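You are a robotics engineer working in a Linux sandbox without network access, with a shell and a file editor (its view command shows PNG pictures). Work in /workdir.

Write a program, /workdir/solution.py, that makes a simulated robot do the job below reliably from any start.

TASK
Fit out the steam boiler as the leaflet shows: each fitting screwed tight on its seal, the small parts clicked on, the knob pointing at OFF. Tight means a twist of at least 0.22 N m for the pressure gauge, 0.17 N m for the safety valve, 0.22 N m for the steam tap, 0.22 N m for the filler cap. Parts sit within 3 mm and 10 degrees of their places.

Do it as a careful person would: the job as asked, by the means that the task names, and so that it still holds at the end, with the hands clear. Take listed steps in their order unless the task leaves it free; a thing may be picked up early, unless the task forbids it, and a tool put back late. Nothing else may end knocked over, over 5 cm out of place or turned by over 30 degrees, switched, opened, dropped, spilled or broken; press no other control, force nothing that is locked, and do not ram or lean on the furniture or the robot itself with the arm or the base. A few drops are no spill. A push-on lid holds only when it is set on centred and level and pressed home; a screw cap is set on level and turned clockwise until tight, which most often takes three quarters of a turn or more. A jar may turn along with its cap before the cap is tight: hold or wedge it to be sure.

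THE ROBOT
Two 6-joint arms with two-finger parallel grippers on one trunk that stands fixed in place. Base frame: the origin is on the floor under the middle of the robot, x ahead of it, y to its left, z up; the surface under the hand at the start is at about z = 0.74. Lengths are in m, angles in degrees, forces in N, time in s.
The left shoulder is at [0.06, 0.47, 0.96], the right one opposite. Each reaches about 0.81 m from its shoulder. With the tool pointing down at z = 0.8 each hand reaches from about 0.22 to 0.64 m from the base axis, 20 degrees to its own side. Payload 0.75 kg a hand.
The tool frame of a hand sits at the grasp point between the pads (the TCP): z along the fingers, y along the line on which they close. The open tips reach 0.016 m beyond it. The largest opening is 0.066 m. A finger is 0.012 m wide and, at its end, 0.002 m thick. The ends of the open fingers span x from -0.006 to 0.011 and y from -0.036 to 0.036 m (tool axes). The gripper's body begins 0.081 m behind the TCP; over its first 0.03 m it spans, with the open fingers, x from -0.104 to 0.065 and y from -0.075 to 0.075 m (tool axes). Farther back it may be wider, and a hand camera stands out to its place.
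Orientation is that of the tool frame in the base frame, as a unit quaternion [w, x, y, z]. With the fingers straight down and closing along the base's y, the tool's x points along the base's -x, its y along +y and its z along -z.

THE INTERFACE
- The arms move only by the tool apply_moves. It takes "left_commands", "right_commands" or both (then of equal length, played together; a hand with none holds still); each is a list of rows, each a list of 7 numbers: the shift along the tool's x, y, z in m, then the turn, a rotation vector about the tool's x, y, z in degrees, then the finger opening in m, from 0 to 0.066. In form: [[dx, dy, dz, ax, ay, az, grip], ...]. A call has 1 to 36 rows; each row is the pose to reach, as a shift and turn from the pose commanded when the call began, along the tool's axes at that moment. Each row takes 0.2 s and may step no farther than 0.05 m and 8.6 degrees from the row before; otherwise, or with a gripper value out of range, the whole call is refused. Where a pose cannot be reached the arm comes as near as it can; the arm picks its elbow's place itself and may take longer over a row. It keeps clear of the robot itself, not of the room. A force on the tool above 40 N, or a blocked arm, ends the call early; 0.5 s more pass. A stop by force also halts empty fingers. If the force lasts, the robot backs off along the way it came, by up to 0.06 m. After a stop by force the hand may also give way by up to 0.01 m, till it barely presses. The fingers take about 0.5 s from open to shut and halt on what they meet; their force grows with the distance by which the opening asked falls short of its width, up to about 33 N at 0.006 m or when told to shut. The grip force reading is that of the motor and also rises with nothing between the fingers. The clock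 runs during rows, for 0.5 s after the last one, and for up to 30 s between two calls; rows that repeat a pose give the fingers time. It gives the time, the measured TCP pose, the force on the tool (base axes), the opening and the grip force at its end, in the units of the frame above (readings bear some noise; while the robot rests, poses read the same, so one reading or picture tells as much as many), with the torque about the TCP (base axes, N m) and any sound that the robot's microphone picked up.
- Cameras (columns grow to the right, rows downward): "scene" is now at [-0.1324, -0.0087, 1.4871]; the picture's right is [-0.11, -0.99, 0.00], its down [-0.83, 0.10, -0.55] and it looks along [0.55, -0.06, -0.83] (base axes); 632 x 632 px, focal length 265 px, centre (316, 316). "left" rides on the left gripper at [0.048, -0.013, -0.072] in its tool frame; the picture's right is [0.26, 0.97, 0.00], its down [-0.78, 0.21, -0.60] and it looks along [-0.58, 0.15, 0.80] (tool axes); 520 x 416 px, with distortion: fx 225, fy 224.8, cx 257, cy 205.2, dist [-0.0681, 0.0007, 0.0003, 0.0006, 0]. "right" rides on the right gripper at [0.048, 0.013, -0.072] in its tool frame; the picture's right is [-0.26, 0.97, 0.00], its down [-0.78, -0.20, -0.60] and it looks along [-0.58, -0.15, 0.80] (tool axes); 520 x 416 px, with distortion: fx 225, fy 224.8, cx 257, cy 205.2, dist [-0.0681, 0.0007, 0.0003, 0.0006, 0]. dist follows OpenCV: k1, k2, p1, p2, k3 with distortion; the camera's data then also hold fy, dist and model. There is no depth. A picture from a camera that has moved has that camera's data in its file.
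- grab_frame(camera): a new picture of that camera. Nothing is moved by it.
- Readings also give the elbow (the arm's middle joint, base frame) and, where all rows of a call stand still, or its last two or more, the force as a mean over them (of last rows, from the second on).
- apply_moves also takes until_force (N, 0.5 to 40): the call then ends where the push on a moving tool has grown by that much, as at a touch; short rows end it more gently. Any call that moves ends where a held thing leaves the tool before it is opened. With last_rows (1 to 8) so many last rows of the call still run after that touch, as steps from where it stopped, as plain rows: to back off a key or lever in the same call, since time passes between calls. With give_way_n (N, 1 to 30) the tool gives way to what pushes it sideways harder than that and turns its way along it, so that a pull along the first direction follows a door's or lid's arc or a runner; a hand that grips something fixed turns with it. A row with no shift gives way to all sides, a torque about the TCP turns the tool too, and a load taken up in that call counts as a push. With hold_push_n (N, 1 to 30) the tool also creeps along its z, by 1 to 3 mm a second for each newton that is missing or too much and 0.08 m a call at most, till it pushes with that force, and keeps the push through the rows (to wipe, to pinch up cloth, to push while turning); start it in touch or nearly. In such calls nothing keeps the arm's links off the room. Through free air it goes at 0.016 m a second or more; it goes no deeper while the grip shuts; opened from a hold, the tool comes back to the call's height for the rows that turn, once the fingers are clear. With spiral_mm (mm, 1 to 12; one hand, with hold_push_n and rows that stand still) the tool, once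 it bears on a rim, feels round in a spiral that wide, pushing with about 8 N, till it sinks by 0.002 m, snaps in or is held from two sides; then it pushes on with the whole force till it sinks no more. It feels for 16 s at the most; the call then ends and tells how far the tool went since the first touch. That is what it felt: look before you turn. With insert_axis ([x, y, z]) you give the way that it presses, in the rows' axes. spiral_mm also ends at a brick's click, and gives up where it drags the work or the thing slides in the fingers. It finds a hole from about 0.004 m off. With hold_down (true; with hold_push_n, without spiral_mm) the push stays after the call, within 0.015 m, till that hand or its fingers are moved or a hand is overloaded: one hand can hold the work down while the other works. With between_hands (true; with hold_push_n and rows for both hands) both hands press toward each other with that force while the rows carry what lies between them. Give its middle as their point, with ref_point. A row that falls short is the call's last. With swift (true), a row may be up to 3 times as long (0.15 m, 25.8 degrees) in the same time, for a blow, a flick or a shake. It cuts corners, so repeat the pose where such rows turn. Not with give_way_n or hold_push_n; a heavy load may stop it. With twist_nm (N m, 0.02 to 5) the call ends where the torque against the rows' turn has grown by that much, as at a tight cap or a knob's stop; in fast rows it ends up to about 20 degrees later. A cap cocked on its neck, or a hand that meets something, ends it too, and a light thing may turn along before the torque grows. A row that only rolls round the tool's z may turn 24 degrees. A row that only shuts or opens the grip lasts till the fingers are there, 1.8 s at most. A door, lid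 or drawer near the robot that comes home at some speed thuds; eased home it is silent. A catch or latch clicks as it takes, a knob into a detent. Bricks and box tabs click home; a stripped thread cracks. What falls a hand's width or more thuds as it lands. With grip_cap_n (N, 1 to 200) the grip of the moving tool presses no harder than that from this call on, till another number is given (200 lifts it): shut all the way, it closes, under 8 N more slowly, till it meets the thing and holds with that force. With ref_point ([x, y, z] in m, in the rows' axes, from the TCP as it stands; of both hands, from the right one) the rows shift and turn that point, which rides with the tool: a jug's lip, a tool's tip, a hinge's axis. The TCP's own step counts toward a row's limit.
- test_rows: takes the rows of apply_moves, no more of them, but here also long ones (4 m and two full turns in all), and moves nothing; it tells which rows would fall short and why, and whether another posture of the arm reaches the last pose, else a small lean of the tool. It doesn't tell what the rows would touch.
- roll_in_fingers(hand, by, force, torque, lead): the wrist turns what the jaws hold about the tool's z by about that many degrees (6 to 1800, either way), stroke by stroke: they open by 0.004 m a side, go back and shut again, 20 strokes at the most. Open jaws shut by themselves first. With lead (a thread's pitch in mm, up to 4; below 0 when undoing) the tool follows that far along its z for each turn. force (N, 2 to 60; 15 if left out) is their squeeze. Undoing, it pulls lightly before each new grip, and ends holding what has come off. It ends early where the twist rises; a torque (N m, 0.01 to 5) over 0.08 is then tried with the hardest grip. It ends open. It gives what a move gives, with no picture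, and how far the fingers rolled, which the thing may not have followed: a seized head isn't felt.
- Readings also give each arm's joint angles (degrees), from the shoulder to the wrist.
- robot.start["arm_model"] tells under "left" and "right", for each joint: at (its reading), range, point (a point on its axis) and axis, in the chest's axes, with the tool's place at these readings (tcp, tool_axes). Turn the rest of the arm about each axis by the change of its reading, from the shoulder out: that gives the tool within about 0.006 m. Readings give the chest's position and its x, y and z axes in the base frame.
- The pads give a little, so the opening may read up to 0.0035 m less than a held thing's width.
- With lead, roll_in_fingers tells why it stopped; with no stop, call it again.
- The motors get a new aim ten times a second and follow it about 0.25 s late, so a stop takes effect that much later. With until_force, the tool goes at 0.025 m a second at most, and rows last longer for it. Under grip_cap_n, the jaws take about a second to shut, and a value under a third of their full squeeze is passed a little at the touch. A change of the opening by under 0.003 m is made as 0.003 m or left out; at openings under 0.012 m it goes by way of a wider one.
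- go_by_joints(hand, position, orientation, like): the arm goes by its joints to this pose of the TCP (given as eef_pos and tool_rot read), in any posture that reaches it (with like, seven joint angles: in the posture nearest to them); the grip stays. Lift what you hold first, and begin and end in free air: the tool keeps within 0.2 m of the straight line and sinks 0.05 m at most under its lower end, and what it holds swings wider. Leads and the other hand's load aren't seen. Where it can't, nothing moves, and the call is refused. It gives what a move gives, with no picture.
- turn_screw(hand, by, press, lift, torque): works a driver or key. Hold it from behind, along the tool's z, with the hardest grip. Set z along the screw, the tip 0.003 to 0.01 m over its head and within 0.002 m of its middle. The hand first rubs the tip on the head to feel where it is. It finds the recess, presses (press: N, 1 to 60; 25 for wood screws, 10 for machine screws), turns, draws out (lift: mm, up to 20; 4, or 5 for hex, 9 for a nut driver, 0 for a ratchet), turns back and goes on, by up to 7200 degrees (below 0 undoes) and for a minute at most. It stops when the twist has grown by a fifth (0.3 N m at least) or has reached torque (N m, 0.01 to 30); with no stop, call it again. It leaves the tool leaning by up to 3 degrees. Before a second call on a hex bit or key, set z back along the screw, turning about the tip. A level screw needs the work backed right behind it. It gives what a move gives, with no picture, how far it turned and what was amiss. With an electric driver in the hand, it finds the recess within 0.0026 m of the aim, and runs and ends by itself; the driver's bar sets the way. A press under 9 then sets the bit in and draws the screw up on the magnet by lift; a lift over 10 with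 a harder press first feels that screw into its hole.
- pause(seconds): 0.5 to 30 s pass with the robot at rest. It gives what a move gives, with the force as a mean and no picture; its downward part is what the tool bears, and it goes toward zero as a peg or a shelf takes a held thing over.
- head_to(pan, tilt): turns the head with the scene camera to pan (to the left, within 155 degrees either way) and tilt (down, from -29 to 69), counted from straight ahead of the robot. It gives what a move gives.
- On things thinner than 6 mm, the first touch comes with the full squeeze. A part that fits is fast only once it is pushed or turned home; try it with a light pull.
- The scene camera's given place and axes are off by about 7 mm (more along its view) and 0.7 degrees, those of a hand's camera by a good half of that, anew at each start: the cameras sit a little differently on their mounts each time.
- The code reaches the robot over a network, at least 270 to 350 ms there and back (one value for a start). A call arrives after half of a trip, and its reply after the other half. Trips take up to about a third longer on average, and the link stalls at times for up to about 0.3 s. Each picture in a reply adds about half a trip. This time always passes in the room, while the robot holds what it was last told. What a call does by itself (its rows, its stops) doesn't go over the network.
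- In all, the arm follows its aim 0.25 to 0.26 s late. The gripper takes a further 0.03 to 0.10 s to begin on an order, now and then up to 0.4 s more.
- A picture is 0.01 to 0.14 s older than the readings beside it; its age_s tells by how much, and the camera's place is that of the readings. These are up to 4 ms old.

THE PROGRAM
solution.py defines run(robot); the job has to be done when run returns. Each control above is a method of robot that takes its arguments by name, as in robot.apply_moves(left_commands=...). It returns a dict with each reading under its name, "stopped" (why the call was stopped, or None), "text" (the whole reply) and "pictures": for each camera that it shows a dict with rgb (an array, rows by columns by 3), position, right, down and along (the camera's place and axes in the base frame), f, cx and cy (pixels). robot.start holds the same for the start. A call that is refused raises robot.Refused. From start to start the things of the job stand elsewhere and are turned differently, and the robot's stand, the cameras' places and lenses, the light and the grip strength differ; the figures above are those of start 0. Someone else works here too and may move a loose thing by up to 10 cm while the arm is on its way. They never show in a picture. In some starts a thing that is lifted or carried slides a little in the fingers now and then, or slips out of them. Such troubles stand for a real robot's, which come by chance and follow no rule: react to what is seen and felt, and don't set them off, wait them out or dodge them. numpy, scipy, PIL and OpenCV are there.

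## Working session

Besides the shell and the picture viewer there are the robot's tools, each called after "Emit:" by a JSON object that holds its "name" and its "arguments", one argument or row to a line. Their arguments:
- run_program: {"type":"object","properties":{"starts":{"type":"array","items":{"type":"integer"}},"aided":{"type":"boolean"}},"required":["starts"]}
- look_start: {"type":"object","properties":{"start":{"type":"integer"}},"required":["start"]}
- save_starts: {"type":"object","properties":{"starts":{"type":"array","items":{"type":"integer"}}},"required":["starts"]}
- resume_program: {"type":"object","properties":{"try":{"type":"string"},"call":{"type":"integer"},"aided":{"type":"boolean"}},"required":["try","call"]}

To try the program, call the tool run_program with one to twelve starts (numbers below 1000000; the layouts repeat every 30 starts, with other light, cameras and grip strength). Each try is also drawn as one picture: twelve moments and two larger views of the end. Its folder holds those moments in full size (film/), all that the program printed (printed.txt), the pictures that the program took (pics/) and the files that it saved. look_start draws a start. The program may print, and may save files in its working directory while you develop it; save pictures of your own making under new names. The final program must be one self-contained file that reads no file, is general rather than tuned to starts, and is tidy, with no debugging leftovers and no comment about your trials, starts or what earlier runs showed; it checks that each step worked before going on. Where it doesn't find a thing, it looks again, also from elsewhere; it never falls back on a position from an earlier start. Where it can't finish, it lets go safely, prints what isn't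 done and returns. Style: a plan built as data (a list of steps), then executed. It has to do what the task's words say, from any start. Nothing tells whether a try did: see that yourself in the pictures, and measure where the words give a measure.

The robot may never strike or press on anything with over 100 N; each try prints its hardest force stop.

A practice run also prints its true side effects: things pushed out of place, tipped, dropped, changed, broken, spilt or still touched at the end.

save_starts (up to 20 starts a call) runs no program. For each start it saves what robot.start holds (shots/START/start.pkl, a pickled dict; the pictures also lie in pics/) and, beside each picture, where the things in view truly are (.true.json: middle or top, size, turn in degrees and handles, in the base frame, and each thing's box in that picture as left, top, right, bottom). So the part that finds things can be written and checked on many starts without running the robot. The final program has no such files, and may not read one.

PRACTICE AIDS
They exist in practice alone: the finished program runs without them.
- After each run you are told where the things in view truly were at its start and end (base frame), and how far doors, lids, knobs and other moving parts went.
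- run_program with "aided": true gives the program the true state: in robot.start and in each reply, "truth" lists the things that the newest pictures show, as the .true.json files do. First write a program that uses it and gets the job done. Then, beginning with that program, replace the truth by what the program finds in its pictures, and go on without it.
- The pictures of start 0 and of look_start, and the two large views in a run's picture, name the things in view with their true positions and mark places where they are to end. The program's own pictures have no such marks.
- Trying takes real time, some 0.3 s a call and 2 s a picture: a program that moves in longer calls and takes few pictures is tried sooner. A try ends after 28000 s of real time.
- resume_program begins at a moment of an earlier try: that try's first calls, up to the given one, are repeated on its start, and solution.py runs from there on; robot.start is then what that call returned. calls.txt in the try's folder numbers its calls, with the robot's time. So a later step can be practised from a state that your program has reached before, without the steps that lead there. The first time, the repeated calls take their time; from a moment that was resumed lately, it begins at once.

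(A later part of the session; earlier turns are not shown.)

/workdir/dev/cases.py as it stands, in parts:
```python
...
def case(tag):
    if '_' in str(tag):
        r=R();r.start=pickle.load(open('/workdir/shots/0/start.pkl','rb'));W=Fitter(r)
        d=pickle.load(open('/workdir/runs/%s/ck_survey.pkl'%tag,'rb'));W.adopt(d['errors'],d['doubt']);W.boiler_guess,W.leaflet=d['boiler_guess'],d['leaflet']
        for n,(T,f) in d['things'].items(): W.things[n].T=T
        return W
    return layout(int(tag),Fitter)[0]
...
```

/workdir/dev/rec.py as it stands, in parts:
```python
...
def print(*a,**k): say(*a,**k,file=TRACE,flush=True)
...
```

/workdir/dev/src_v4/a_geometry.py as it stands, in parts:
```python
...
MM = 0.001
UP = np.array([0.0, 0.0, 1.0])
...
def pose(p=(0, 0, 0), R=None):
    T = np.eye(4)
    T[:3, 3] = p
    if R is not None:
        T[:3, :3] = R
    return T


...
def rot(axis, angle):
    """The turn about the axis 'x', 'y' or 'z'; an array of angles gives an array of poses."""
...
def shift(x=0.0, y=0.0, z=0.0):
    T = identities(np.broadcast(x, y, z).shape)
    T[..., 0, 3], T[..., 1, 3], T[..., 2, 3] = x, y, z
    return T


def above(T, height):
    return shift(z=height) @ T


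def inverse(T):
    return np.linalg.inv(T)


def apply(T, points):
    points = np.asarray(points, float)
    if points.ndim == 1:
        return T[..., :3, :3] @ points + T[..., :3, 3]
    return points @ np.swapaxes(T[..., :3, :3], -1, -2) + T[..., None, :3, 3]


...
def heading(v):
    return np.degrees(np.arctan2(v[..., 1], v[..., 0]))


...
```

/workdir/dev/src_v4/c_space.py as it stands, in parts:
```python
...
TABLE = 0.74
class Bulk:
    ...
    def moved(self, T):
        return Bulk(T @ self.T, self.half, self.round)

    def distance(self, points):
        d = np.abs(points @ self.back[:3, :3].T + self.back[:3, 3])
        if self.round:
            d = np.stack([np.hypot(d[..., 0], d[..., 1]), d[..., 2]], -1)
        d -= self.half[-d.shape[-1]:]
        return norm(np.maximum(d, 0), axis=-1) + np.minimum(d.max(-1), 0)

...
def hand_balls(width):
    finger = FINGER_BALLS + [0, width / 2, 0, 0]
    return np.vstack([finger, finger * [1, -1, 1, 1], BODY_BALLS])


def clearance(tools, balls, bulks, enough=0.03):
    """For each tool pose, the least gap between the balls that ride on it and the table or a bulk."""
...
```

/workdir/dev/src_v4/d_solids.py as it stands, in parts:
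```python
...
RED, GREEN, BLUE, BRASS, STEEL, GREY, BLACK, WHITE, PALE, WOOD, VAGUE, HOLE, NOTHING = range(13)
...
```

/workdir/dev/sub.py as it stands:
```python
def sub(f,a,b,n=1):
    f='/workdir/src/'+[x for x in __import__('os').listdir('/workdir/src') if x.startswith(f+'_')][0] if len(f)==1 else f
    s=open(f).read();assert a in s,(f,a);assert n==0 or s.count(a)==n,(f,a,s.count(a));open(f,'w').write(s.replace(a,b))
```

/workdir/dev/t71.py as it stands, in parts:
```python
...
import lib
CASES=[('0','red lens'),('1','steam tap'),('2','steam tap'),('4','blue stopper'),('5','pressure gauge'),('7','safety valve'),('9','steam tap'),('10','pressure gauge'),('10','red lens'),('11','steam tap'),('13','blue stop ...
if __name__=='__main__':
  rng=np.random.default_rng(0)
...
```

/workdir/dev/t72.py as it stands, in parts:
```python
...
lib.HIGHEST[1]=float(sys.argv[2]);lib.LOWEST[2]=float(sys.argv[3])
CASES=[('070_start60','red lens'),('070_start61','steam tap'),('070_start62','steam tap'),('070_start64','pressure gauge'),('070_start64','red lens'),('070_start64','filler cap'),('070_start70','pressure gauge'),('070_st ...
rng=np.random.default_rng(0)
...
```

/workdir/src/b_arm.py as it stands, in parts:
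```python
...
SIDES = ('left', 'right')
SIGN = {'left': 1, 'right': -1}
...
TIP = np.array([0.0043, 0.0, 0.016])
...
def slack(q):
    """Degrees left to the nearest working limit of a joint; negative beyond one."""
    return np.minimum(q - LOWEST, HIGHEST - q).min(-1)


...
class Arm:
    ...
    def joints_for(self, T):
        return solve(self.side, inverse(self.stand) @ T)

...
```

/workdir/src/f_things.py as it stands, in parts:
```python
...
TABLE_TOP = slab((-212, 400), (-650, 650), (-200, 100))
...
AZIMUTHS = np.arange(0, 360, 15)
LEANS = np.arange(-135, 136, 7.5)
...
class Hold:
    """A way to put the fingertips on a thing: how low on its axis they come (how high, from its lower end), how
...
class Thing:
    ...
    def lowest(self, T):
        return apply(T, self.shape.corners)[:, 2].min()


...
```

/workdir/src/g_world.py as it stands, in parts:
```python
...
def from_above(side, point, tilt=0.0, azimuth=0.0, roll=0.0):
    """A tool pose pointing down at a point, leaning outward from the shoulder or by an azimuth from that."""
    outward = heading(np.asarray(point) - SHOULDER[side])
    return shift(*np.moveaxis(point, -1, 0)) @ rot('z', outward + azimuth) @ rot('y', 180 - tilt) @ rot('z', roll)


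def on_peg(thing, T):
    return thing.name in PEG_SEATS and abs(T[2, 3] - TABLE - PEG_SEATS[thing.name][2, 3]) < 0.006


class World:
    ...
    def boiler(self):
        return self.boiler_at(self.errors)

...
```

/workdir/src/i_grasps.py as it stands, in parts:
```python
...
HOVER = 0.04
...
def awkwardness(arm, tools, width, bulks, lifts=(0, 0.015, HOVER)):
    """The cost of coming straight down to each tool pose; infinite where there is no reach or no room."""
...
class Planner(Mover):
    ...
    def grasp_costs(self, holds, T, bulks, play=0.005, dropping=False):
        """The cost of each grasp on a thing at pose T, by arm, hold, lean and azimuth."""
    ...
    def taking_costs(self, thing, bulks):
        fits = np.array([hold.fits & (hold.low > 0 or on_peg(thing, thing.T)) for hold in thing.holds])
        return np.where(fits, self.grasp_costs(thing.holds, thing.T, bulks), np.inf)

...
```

View /tmp/m.png

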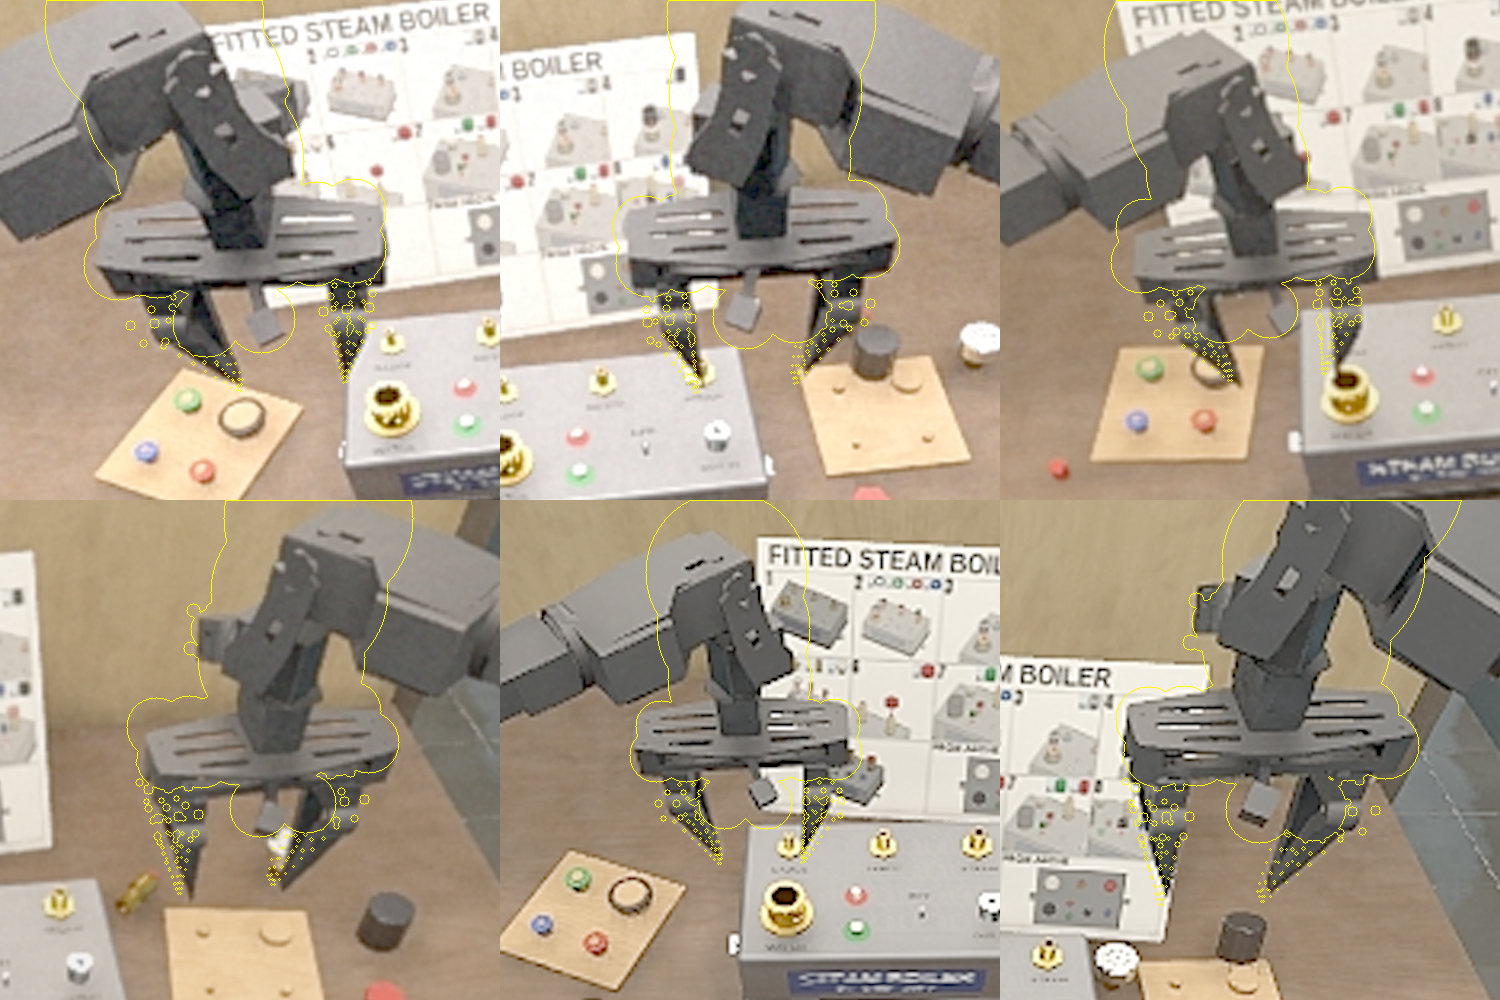

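```bash
cd /workdir/dev && cp -r ../src src_v5 && python3 - <<'E'
from sub import sub
sub('b',"LOWEST = np.array([-110, -70, 34, -160, 15, -168.0])\nHIGHEST = np.array([110, 64, 165, 160, 119, 168.0])","LOWEST = np.array([-110, -70, 27, -160, 15, -168.0])\nHIGHEST = np.array([110, 68, 165, 160, 119, 168.0])")
sub('i','''def awkwardness(arm, tools, width, bulks, lifts=(0, 0.015, HOVER)):
    """The cost of coming straight down to each tool pose; infinite where there is no reach or no room."""
''','''def awkwardness(arm, tools, width, bulks, moves=DESCENT):
    """The cost of each tool pose, with these moves from it; infinite where there is no reach or no room."""
''')
sub('i','''    for lift in lifts:
        open_ = np.isfinite(cost)
        spare[open_] = np.minimum(spare[open_], slack(arm.joints_for(above(tools[open_], lift))))
        cost[spare < 0] = np.inf
    for lift in lifts:
        open_ = np.isfinite(cost)
        if open_.any():
            room[open_] = np.minimum(room[open_], clearance(above(tools[open_], lift), hand_balls(width), bulks))
''','''    for move in moves:
        open_ = np.isfinite(cost)
        spare[open_] = np.minimum(spare[open_], slack(arm.joints_for(move @ tools[open_])))
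        cost[spare < 0] = np.inf
    for move in moves:
        open_ = np.isfinite(cost)
        if open_.any():
            room[open_] = np.minimum(room[open_], clearance(move @ tools[open_], hand_balls(width), bulks))
''')
sub('i',"HOVER = 0.04\n","HOVER = 0.04\nDESCENT = list(shift(z=np.array([0, 0.015, HOVER])))\n")
sub('i','''    def taking_costs(self, thing, bulks):
        fits = np.array([hold.fits & (hold.low > 0 or on_peg(thing, thing.T)) for hold in thing.holds])
        return np.where(fits, self.grasp_costs(thing.holds, thing.T, bulks), np.inf)
''','''    def taking_costs(self, thing, T, bulks):
        fits = np.array([hold.fits & (hold.low > 0 or on_peg(thing, T)) for hold in thing.holds])
        return np.where(fits, self.grasp_costs(thing.holds, T, bulks), np.inf)
''')
sub('i',"taking = self.taking_costs(thing, bulks)","taking = self.taking_costs(thing, thing.T, bulks)")
E
cat > shove0.py <<'E'
SHOVE, RUN_UP = 0.03, 0.01
Pusher = namedtuple('Pusher', 'arm width end radius load')
ATTITUDES = np.array([(tilt, azimuth, roll) for tilt in range(0, 66, 8) for azimuth in range(-60, 61, 15 if tilt else 360)
                      for roll in range(0, 360, 20)], float).T
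def surface(thing, T):
    points = np.vstack([bulk.moved(T).surface() for bulk in thing.bulks])
    return np.c_[points, np.zeros(len(points))]
def pusher(arm, thing=None, in_hand=None, width=0, end=5, radius=None):
    if thing is None:
        return Pusher(arm, 0, TIP - 4 * MM * UP, 8 * MM, hand_balls(0)[:12])
    return Pusher(arm, width, apply(in_hand, end * MM * UP), radius or thing.bulks[0].half[0] + MM, surface(thing, in_hand))
def shove_at(self, pusher, thing, T, way, bulks):
    own = [bulk.moved(T) for bulk in thing.bulks]
    start = apply(T, thing.shape.centre)
    start[2] = max(thing.lowest(T) + pusher.radius + 3 * MM, max(own, key=lambda bulk: bulk.half[0]).surface()[:, 2].min() + 2 * MM)
    line = start - np.arange(0, 0.08, 0.002)[:, None] * way
    start = line[np.argmax(np.min([bulk.distance(line) for bulk in own], 0) > pusher.radius)] - RUN_UP * way
    tools = from_above(pusher.arm.side, start, *ATTITUDES) @ pose(-pusher.end)
    moves = DESCENT + [pose(way * (SHOVE + RUN_UP))]
    costs = awkwardness(pusher.arm, tools, pusher.width, bulks, moves)
    for i in np.argsort(costs)[:min(40, np.isfinite(costs).sum())]:
        path = np.array(moves) @ tools[i]
        if clearance(path[:-1], np.vstack([pusher.load, hand_balls(pusher.width)]), own).min() > 2 * MM and clearance(path, pusher.load, bulks).min() > MM:
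            return costs[i], tools[i]
    return np.inf, None
def escapes(self, thing, bulks):
    out = []
    points = surface(thing, above(thing.T, 3 * MM))[:, :3]
    edge = TABLE_TOP.moved(self.boiler)
    least = min(0, min(bulk.distance(points).min() for bulk in bulks)) - MM
    for way in rot('z', AZIMUTHS)[:, :3, 0]:
        for count in range(1, 8):
            swept = points + way * SHOVE * (count - np.array([0, 0.5]))[:, None, None]
            if min(bulk.distance(swept).min() for bulk in bulks) < least or edge.distance(swept).max() > -0.015: break
            cost = self.taking_costs(thing, pose(way * SHOVE * count) @ thing.T, bulks).min()
            if cost < 4:
                out.append((count + cost / 2, way, count)); break
    return sorted(out, key=lambda e: e[0])
def plan_shove(self, thing, pusher, esc, bulks):
    best = (np.inf, None, None, 0)
    for total, way, count in esc:
        tools = []
        for k in range(count):
            if total < best[0]:
                cost, tool = shove_at(self, pusher, thing, pose(way * SHOVE * k) @ thing.T, way, bulks)
                total += cost / 3; tools.append(tool)
        if total < best[0]: best = (total, tools[0], way, count)
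    return best
E
cat > t74.py <<'E'
from cases import *
from t71 import CASES as C0
exec(open('shove0.py').read())
CASES=[('070_start60','red lens'),('070_start61','steam tap'),('070_start62','steam tap'),('070_start64','pressure gauge'),('070_start64','red lens'),('070_start64','blue stopper'),('070_start65','pressure gauge'),('070_start65','green lens'),('070_start69','steam tap'),('070_start70','pressure gauge'),('070_start70','red lens'),('070_start71','steam tap'),('070_start74','filler cap'),('070_start74','green lens'),('070_start74','safety valve'),('070_start74','blue stopper'),('070_start76','steam tap'),('070_start78','pressure gauge')]+C0[15:18]+C0[18:]
if __name__=='__main__':
  for s,n in CASES[int(sys.argv[1])::2]:
    W=case(s);th=W.things[n];o=[];t=time.process_time()
    if th.T is None: continue
    bulks=W.bulks([th]);c=W.taking_costs(th,th.T,bulks).min()
    if c<4.5: print(s,n,'takeable %.1f'%c);continue
    esc=escapes(W,th,bulks);V=W.things['safety valve'];o.append('take %.1f esc %d t%.0f'%(c,len(esc),time.process_time()-t))
    def f(ps):
        r=[(plan_shove(W,th,p,esc,bulks),p.arm.side[0]) for p in ps];b,a=min(r,key=lambda x:x[0][0]);return '-' if np.isinf(b[0]) else '%.1f%s%.0fx%d'%(b[0],a,heading(b[2]),b[3])
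    o.append('tips '+f([pusher(a) for a in W.arms.values()]))
    if n!='safety valve':
      H=Hold(45,25);H2=Hold(1,22.5,high=11)
      for lean in (0,-45,45): o.append('top%d '%lean+f([pusher(a,V,inverse(H.tools[list(LEANS).index(lean),0]),.025) for a in W.arms.values()]))
      for lean in (-135,135): o.append('hex%d '%lean+f([pusher(a,V,inverse(H2.tools[list(LEANS).index(lean),0]),.025,55,.013) for a in W.arms.values()]))
    print(s,n,'|',' | '.join(o),'t%.0f'%(time.process_time()-t),flush=True)
E
(python3 t74.py 0 > /tmp/a.txt & python3 t74.py 1 > /tmp/b.txt; wait); paste -d'\n' /tmp/a.txt /tmp/b.txt
```

```text
070_start60 red lens | take inf esc 10 t1 | tips - | top0 - | top-45 - | top45 - | hex-135 5.9l75x3 | hex135 - t3
070_start61 steam tap | take inf esc 3 t0 | tips - | top0 - | top-45 - | top45 - | hex-135 - | hex135 - t1
070_start62 steam tap | take inf esc 3 t0 | tips - | top0 - | top-45 - | top45 - | hex-135 - | hex135 - t1
070_start64 pressure gauge | take inf esc 2 t0 | tips - | top0 - | top-45 - | top45 - | hex-135 - | hex135 - t1
070_start64 red lens | take inf esc 7 t0 | tips - | top0 4.6l75x2 | top-45 - | top45 - | hex-135 4.4l75x2 | hex135 4.4l75x2 t2
070_start64 blue stopper takeable 1.9
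070_start65 pressure gauge takeable 3.1
070_start65 green lens | take inf esc 9 t0 | tips - | top0 2.7l90x2 | top-45 2.6l90x2 | top45 2.4l90x2 | hex-135 2.3l90x2 | hex135 2.4l90x2 t3
070_start69 steam tap takeable 0.9
070_start70 pressure gauge | take inf esc 8 t0 | tips - | top0 - | top-45 - | top45 - | hex-135 - | hex135 - t3
070_start70 red lens takeable 0.9
070_start71 steam tap | take inf esc 2 t1 | tips - | top0 5.5r-60x4 | top-45 5.8r-60x4 | top45 5.8r-60x4 | hex-135 5.7r-60x4 | hex135 5.8r-60x4 t2
070_start74 filler cap | take inf esc 6 t0 | tips - | top0 - | top-45 - | top45 - | hex-135 - | hex135 - t2
070_start74 green lens | take inf esc 12 t0 | tips 2.9l120x1 | top0 1.8l90x1 | top-45 1.9l90x1 | top45 1.8l90x1 | hex-135 1.8l90x1 | hex135 1.9l90x1 t2
070_start74 safety valve takeable 0.9
070_start74 blue stopper | take inf esc 6 t0 | tips - | top0 - | top-45 - | top45 - | hex-135 - | hex135 - t10
070_start76 steam tap | take inf esc 0 t0 | tips - | top0 - | top-45 - | top45 - | hex-135 - | hex135 - t0
070_start78 pressure gauge | take inf esc 5 t0 | tips - | top0 5.6r-90x3 | top-45 5.1r-45x2 | top45 5.0r-75x3 | hex-135 4.5r-45x2 | hex135 4.6r-75x3 t2
20 blue stopper | take inf esc 11 t0 | tips 2.7r180x1 | top0 2.3r-150x1 | top-45 2.3r-165x1 | top45 2.2r-165x1 | hex-135 2.2r-165x1 | hex135 2.2r-165x1 t3
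21 safety valve takeable 3.0
21 steam tap | take inf esc 2 t0 | tips 4.1r-165x3 | top0 4.0r-165x3 | top-45 3.9r-165x3 | top45 3.9r-165x3 | hex-135 3.9r-165x3 | hex135 3.9r-165x3 t5
22 pressure gauge takeable 2.9
23 steam tap | take inf esc 12 t0 | tips 2.1r45x1 | top0 2.0r-60x1 | top-45 2.0r45x1 | top45 2.0r45x1 | hex-135 2.0r45x1 | hex135 2.6r-105x2 t9
24 steam tap | take inf esc 3 t0 | tips - | top0 - | top-45 - | top45 - | hex-135 5.5l75x2 | hex135 - t1
24 pressure gauge | take inf esc 9 t0 | tips - | top0 2.5r-75x1 | top-45 2.3r-75x1 | top45 2.6r-60x1 | hex-135 2.4r-60x1 | hex135 2.3r-75x1 t2
25 steam tap | take inf esc 9 t1 | tips 4.3r-120x2 | top0 3.3r-165x2 | top-45 3.3r-150x2 | top45 3.3r-150x2 | hex-135 3.2r-150x2 | hex135 3.3r-165x2 t3
25 blue stopper | take inf esc 9 t0 | tips 3.3r-165x2 | top0 4.7r180x4 | top-45 4.6r180x4 | top45 4.6r180x4 | hex-135 4.6r180x4 | hex135 4.6r180x4 t11
27 steam tap | take inf esc 10 t0 | tips 2.0r-150x1 | top0 3.5r-15x2 | top-45 3.5r-15x2 | top45 3.5r-15x2 | hex-135 - | hex135 - t10
28 steam tap | take inf esc 1 t1 | tips 3.5r-75x2 | top0 3.5r-75x2 | top-45 3.4r-75x2 | top45 3.4r-75x2 | hex-135 3.4r-75x2 | hex135 3.4r-75x2 t3
28 pressure gauge | take inf esc 6 t0 | tips - | top0 - | top-45 - | top45 - | hex-135 3.9r-60x2 | hex135 3.7r-90x2 t1
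29 steam tap | take inf esc 4 t0 | tips - | top0 2.0r180x1 | top-45 2.2r-150x1 | top45 2.2r-165x1 | hex-135 2.1r180x1 | hex135 2.2r-150x1 t1
069_start42 strainer | take inf esc 7 t1 | tips - | top0 - | top-45 - | top45 - | hex-135 - | hex135 - t3
069_start42 steam tap | take inf esc 10 t0 | tips 3.4r-105x1 | top0 1.9r-60x1 | top-45 1.9r-60x1 | top45 1.8r-60x1 | hex-135 1.8r-60x1 | hex135 1.8r-60x1 t2
069_start43 blue stopper | take inf esc 13 t0 | tips 1.7r-150x1 | top0 1.5r-135x1 | top-45 1.5r-135x1 | top45 1.5r-135x1 | hex-135 1.5r-135x1 | hex135 1.5r-135x1 t2
069_start37 safety valve | take inf esc 7 t1 | tips 2.9l-105x2 t2
069_start37 red lens | take inf esc 9 t1 | tips - | top0 4.9l45x3 | top-45 5.5l45x3 | top45 5.6l45x3 | hex-135 5.1l45x3 | hex135 5.6l60x3 t3
```

```bash
cd /workdir/dev && cat > t75.py <<'E'
from cases import *
rng=np.random.default_rng(0)
def reach(W,side,p,L,bulks,best=None):
    arm=W.arms[side];balls=hand_balls(.023*(L>0));x=None
    def score(X):
        end=TIP-[0,0,.0055]+np.c_[np.sin(np.radians(X[:,3])),0*X[:,3],np.cos(np.radians(X[:,3]))]*(L+5.5)*MM
        T=from_above(side,p,X[:,0],X[:,1],X[:,2])@shift(*-end.T);s=slack(arm.joints_for(T));out=s*.002-.05;ok=np.flatnonzero(s>0)[:700]
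        if len(ok): out[ok]=clearance(T[ok],balls,bulks)
        return out
    X=rng.uniform([0,-90,-180,-60],[75,90,180,60],(2500,4));s=score(X)
    for k in range(3):
        top=X[np.argsort(-s)[:20]]
        if s.max()>.003: break
        X=np.repeat(top,15,0)+rng.normal(size=(300,4))*[3,8,12,10]*.7**k;X[:,3]=np.clip(X[:,3],-60,60);s=score(X)
    return s.max()>.003,X[s.argmax()]
for s in sys.argv[1:]:
    W=case(s);bulks=W.bulks(list(W.things.values()));b=W.boiler[:3,3];print(s,b.round(3),'leaf',(W.leaflet[0,3]-b[0]).round(3))
    for L,h in((0,17),(45,17),(60,17),(60,40),(90,17)):
        o=[]
        for x in(125,150,175):
            r=[]
            for side in SIDES:
                lo,hi=-160,260
                while hi-lo>8:
                    m=(lo+hi)/2;ok,X=reach(W,side,np.array([b[0]+x*MM,b[1]+m*MM*SIGN[side],TABLE+h*MM]),L,bulks)
                    if ok: hi=m;K=X
                    else: lo=m
                r.append(hi*SIGN[side])
            o.append('x%d L>%.0f R<%.0f'%(x,*r))
        print('  L%d h%d'%(L,h),' | '.join(o),K.round(),flush=True)
E
(python3 t75.py 070_start61 070_start62 > /tmp/a.txt & python3 t75.py 070_start64 069_start42 > /tmp/b.txt; wait); cat /tmp/a.txt /tmp/b.txt
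```

```text
070_start61 [0.49 0.05 0.84] leaf 0.236
  L0 h17 x125 L>116 R<-122 | x150 L>102 R<-122 | x175 L>96 R<-122 [ 57.  24. -58.  38.]
  L45 h17 x125 L>50 R<-70 | x150 L>37 R<-70 | x175 L>37 R<-70 [ 51.  26. -82. -10.]
  L60 h17 x125 L>-22 R<-50 | x150 L>-29 R<-50 | x175 L>-16 R<-57 [  51.   21. -143.  -24.]
  L60 h40 x125 L>-114 R<22 | x150 L>-81 R<2 | x175 L>-68 R<-24 [ 54.  20. 193. -17.]
  L90 h17 x125 L>-134 R<48 | x150 L>-121 R<16 | x175 L>-88 R<-4 [ 51.  18. 180. -19.]
070_start62 [ 0.49 -0.04  0.84] leaf 0.26
  L0 h17 x125 L>122 R<-116 | x150 L>116 R<-102 | x175 L>116 R<-96 [ 52.  39. -56. -17.]
  L45 h17 x125 L>76 R<-50 | x150 L>70 R<-43 | x175 L>76 R<-43 [  36.   28. -113.   -6.]
  L60 h17 x125 L>50 R<-4 | x150 L>50 R<35 | x175 L>50 R<16 [37. -2. 24.  8.]
  L60 h40 x125 L>-29 R<101 | x150 L>-16 R<75 | x175 L>17 R<62 [ 50.   6. -13.  25.]
  L90 h17 x125 L>-62 R<134 | x150 L>-42 R<108 | x175 L>-9 R<88 [50. 11. -2. 20.]
070_start64 [0.49 0.06 0.84] leaf 0.247
  L0 h17 x125 L>109 R<-122 | x150 L>96 R<-122 | x175 L>89 R<-122 [ 57.  22. -50. -15.]
  L45 h17 x125 L>11 R<-76 | x150 L>-2 R<-70 | x175 L>11 R<-70 [ 54.  27. -74. -12.]
  L60 h17 x125 L>-48 R<-57 | x150 L>-42 R<-57 | x175 L>-35 R<-50 [  58.   25. -126.  -19.]
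  L60 h40 x125 L>-134 R<22 | x150 L>-101 R<2 | x175 L>-81 R<-24 [ 58.  20. 196. -23.]
  L90 h17 x125 L>-153 R<35 | x150 L>-134 R<22 | x175 L>-101 R<-4 [50. 13. -7. 18.]
069_start42 [ 0.43 -0.09  0.84] leaf 0.27
  L0 h17 x125 L>109 R<-57 | x150 L>102 R<2 | x175 L>102 R<-4 [ 27.  39. -88. -33.]
  L45 h17 x125 L>57 R<101 | x150 L>50 R<114 | x175 L>50 R<101 [  32.   12. -128.   -8.]
  L60 h17 x125 L>43 R<147 | x150 L>30 R<147 | x175 L>30 R<140 [  35.   12. -130.    0.]
  L60 h40 x125 L>-35 R<153 | x150 L>-9 R<153 | x175 L>4 R<153 [  42.    9. -122.  -18.]
  L90 h17 x125 L>-55 R<153 | x150 L>-35 R<153 | x175 L>-16 R<153 [  40.    5. -137.  -19.]
```

```bash
cd /workdir/dev && cat > shove0.py <<'E'
SHOVE = 0.035
Pusher = namedtuple('Pusher', 'arm width end load')
ATTITUDES = np.array([(tilt, azimuth, roll) for tilt in range(0, 66, 8) for azimuth in range(-60, 61, 15 if tilt else 360)
                      for roll in range(0, 360, 20)], float).T
def surface(thing, T):
    points = np.vstack([bulk.moved(T).surface() for bulk in thing.bulks])
    return np.c_[points, np.zeros(len(points))]
def pusher(arm, thing=None, in_hand=None, width=0):
    if thing is None:
        return Pusher(arm, 0, TIP - 4 * MM * UP, hand_balls(0)[:12])
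    return Pusher(arm, width, apply(in_hand, (thing.height - 3 * MM) * UP), surface(thing, in_hand))
def shove_at(self, pusher, thing, T, way, bulks, bound=np.inf):
    own, heights = [bulk.moved(T) for bulk in thing.bulks], surface(thing, T)[:, 2]
    best, moves = (bound, None), DESCENT + [pose(way * SHOVE)]
    for rise in np.arange(0.011, max(np.ptp(heights) - 0.003, 0.012), 0.005):
        line = np.r_[apply(T, thing.shape.centre)[:2], heights.min() + rise] - np.arange(0, 0.08, 0.002)[:, None] * way
        clear = np.min([bulk.distance(line + lift * UP) for bulk in own for lift in (0, 0.01, 0.02)], 0)
        for standoff in (0.018, 0.012):
            handicap = 70 * (rise - 0.011) + 80 * (0.018 - standoff)
            if handicap < best[0]:
                tools = from_above(pusher.arm.side, line[np.argmax(clear > standoff)], *ATTITUDES) @ pose(-pusher.end)
                costs = awkwardness(pusher.arm, tools, pusher.width, bulks, moves) + handicap
                easiest = np.argsort(costs)[:min(60, (costs < best[0]).sum())]
                for i in easiest:
                    path = np.array(moves) @ tools[i]
                    if clearance(path[:-1], np.vstack([pusher.load, hand_balls(pusher.width)]), own).min() > 2.5 * MM and clearance(path, pusher.load, bulks).min() > 2 * MM:
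                        best = costs[i], tools[i]; break
    return best if best[1] is not None else (np.inf, None)
def escapes(self, thing, bulks):
    out = []
    points = surface(thing, above(thing.T, 3 * MM))[:, :3]
    edge = TABLE_TOP.moved(self.boiler)
    least = min(0, min(bulk.distance(points).min() for bulk in bulks)) - MM
    for way in rot('z', AZIMUTHS)[:, :3, 0]:
        for length in np.arange(0.02, 0.2, 0.02):
            swept = points + way * (length - np.array([0, 0.01]))[:, None, None]
            if min(bulk.distance(swept).min() for bulk in bulks) < least or edge.distance(swept).max() > -0.015: break
            cost = self.taking_costs(thing, pose(way * length) @ thing.T, bulks).min()
            if cost < 4:
                out.append((length / SHOVE + cost / 2, way, length)); break
    return sorted(out, key=lambda e: e[0])
def plan_shove(self, thing, pusher, esc, bulks):
    best = (np.inf, None, None, 0)
    for total, way, length in esc:
        if total < best[0]:
            cost, tool = shove_at(self, pusher, thing, thing.T, way, bulks, (best[0] - total) * 2)
            if cost < np.inf and (length < 0.05 or shove_at(self, pusher, thing, pose(way * (length - 0.025)) @ thing.T, way, bulks)[0] < np.inf):
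                best = (total + cost / 2, tool, way, length)
    return best
E
cat > t74.py <<'E'
from cases import *
exec(open('shove0.py').read())
CASES=[('070_start60','red lens'),('070_start61','steam tap'),('070_start62','steam tap'),('070_start64','pressure gauge'),('070_start64','red lens'),('070_start70','pressure gauge'),('070_start71','steam tap'),('070_start74','filler cap'),('070_start76','steam tap'),('070_start78','pressure gauge'),('24','steam tap'),('28','pressure gauge'),('069_start42','strainer'),('069_start37','red lens')]
def rake(angle,low=9): # in_hand
    T=shift(z=(low-5.5*np.cos(np.radians(angle))-4.9*abs(np.sin(np.radians(angle))))*MM)@rot('y',-angle)@pose(-(TIP-[0,0,.0055]));return inverse(T)
if __name__=='__main__':
  for s,n in CASES[int(sys.argv[1])::2]:
    W=case(s);th=W.things[n];o=[];t=time.process_time()
    bulks=W.bulks([x for x in W.things.values() if x.colour!=WOOD]);c=W.taking_costs(th,th.T,bulks).min()
    esc=escapes(W,th,bulks);V=W.things['safety valve'];o.append('take %.1f esc %d t%.0f'%(c,len(esc),time.process_time()-t))
    def f(ps):
        r=[(plan_shove(W,th,p,esc,bulks),p) for p in ps];b,p=min(r,key=lambda x:x[0][0]);return '-' if np.isinf(b[0]) else '%.1f%s%.0fx%.0f h%.0f'%(b[0],p.arm.side[0],heading(b[2]),b[3]*1e3,(apply(b[1],p.end)[2]-TABLE)*1e3)
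    o.append('tips '+f([pusher(a) for a in W.arms.values()]))
    for lean in (-30,-37.5,-45,45): o.append('%d '%lean+f([pusher(a,V,rake(lean,11),.025) for a in W.arms.values()]))
    print(s,n,'|',' | '.join(o),'t%.0f'%(time.process_time()-t),flush=True)
  print(apply(rake(-30,11),np.array([0,0,.066]))*1e3)
E
(python3 t74.py 0 > /tmp/a.txt & python3 t74.py 1 > /tmp/b.txt; wait); paste -d'\n' /tmp/a.txt /tmp/b.txt
```

```text
070_start60 red lens | take inf esc 9 t1 | tips - | -30 4.1l90x80 h11 | -37 5.2l90x80 h11 | -45 - | 45 4.3l90x80 h11 t3
070_start61 steam tap | take inf esc 3 t0 | tips - | -30 4.7r-90x80 h25 | -37 4.8r-90x80 h25 | -45 5.1r-90x80 h25 | 45 5.0r-90x80 h25 t3
070_start62 steam tap | take inf esc 3 t0 | tips - | -30 - | -37 - | -45 - | 45 - t1
070_start64 pressure gauge | take inf esc 7 t0 | tips - | -30 7.9l90x160 h39 | -37 7.6l90x160 h39 | -45 7.7l90x160 h39 | 45 7.5l60x140 h39 t12
070_start64 red lens | take inf esc 6 t0 | tips - | -30 3.7l75x60 h11 | -37 3.7l90x60 h11 | -45 3.8l75x60 h11 | 45 3.8l75x60 h11 t2
070_start70 pressure gauge | take inf esc 9 t1 | tips - | -30 4.4l-90x100 h16 | -37 4.3l-90x100 h16 | -45 4.4l-75x80 h21 | 45 4.4l-75x80 h16 t19
070_start71 steam tap | take inf esc 6 t1 | tips 5.7r-60x100 h31 | -30 4.1r-60x100 h11 | -37 4.1r-60x100 h11 | -45 4.2r-45x80 h16 | 45 4.1r-45x80 h11 t4
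070_start74 filler cap | take inf esc 9 t0 | tips - | -30 3.1l-75x60 h21 | -37 3.0l-75x60 h16 | -45 3.3l-75x60 h21 | 45 3.4l-75x60 h31 t15
070_start76 steam tap | take inf esc 2 t0 | tips - | -30 5.3r-90x80 h31 | -37 5.4r-90x80 h36 | -45 5.4r-90x80 h36 | 45 6.0r-105x80 h36 t4
070_start78 pressure gauge | take inf esc 6 t0 | tips - | -30 4.4r-45x60 h36 | -37 4.4r-60x80 h36 | -45 4.3r-45x60 h36 | 45 4.2r-45x60 h31 t10
24 steam tap | take inf esc 2 t1 | tips - | -30 4.3l90x80 h16 | -37 4.3l75x60 h21 | -45 4.4l75x60 h21 | 45 4.3l75x60 h26 t4
28 pressure gauge | take inf esc 6 t0 | tips - | -30 3.5r-90x60 h36 | -37 3.6r-90x60 h21 | -45 3.6r-90x60 h36 | 45 3.7r-90x60 h41 t10
069_start42 strainer | take inf esc 6 t1 | tips - | -30 4.0r105x80 h21 | -37 3.4r90x80 h21 | -45 3.6r75x60 h26 | 45 3.5r75x60 h16 t11
069_start37 red lens | take inf esc 10 t1 | tips - | -30 3.6l15x60 h11 | -37 3.8l15x60 h11 | -45 4.2l45x80 h11 | 45 3.8l15x60 h11 t3
[-26.81   0.    64.38]
[-26.81   0.    64.38]
```

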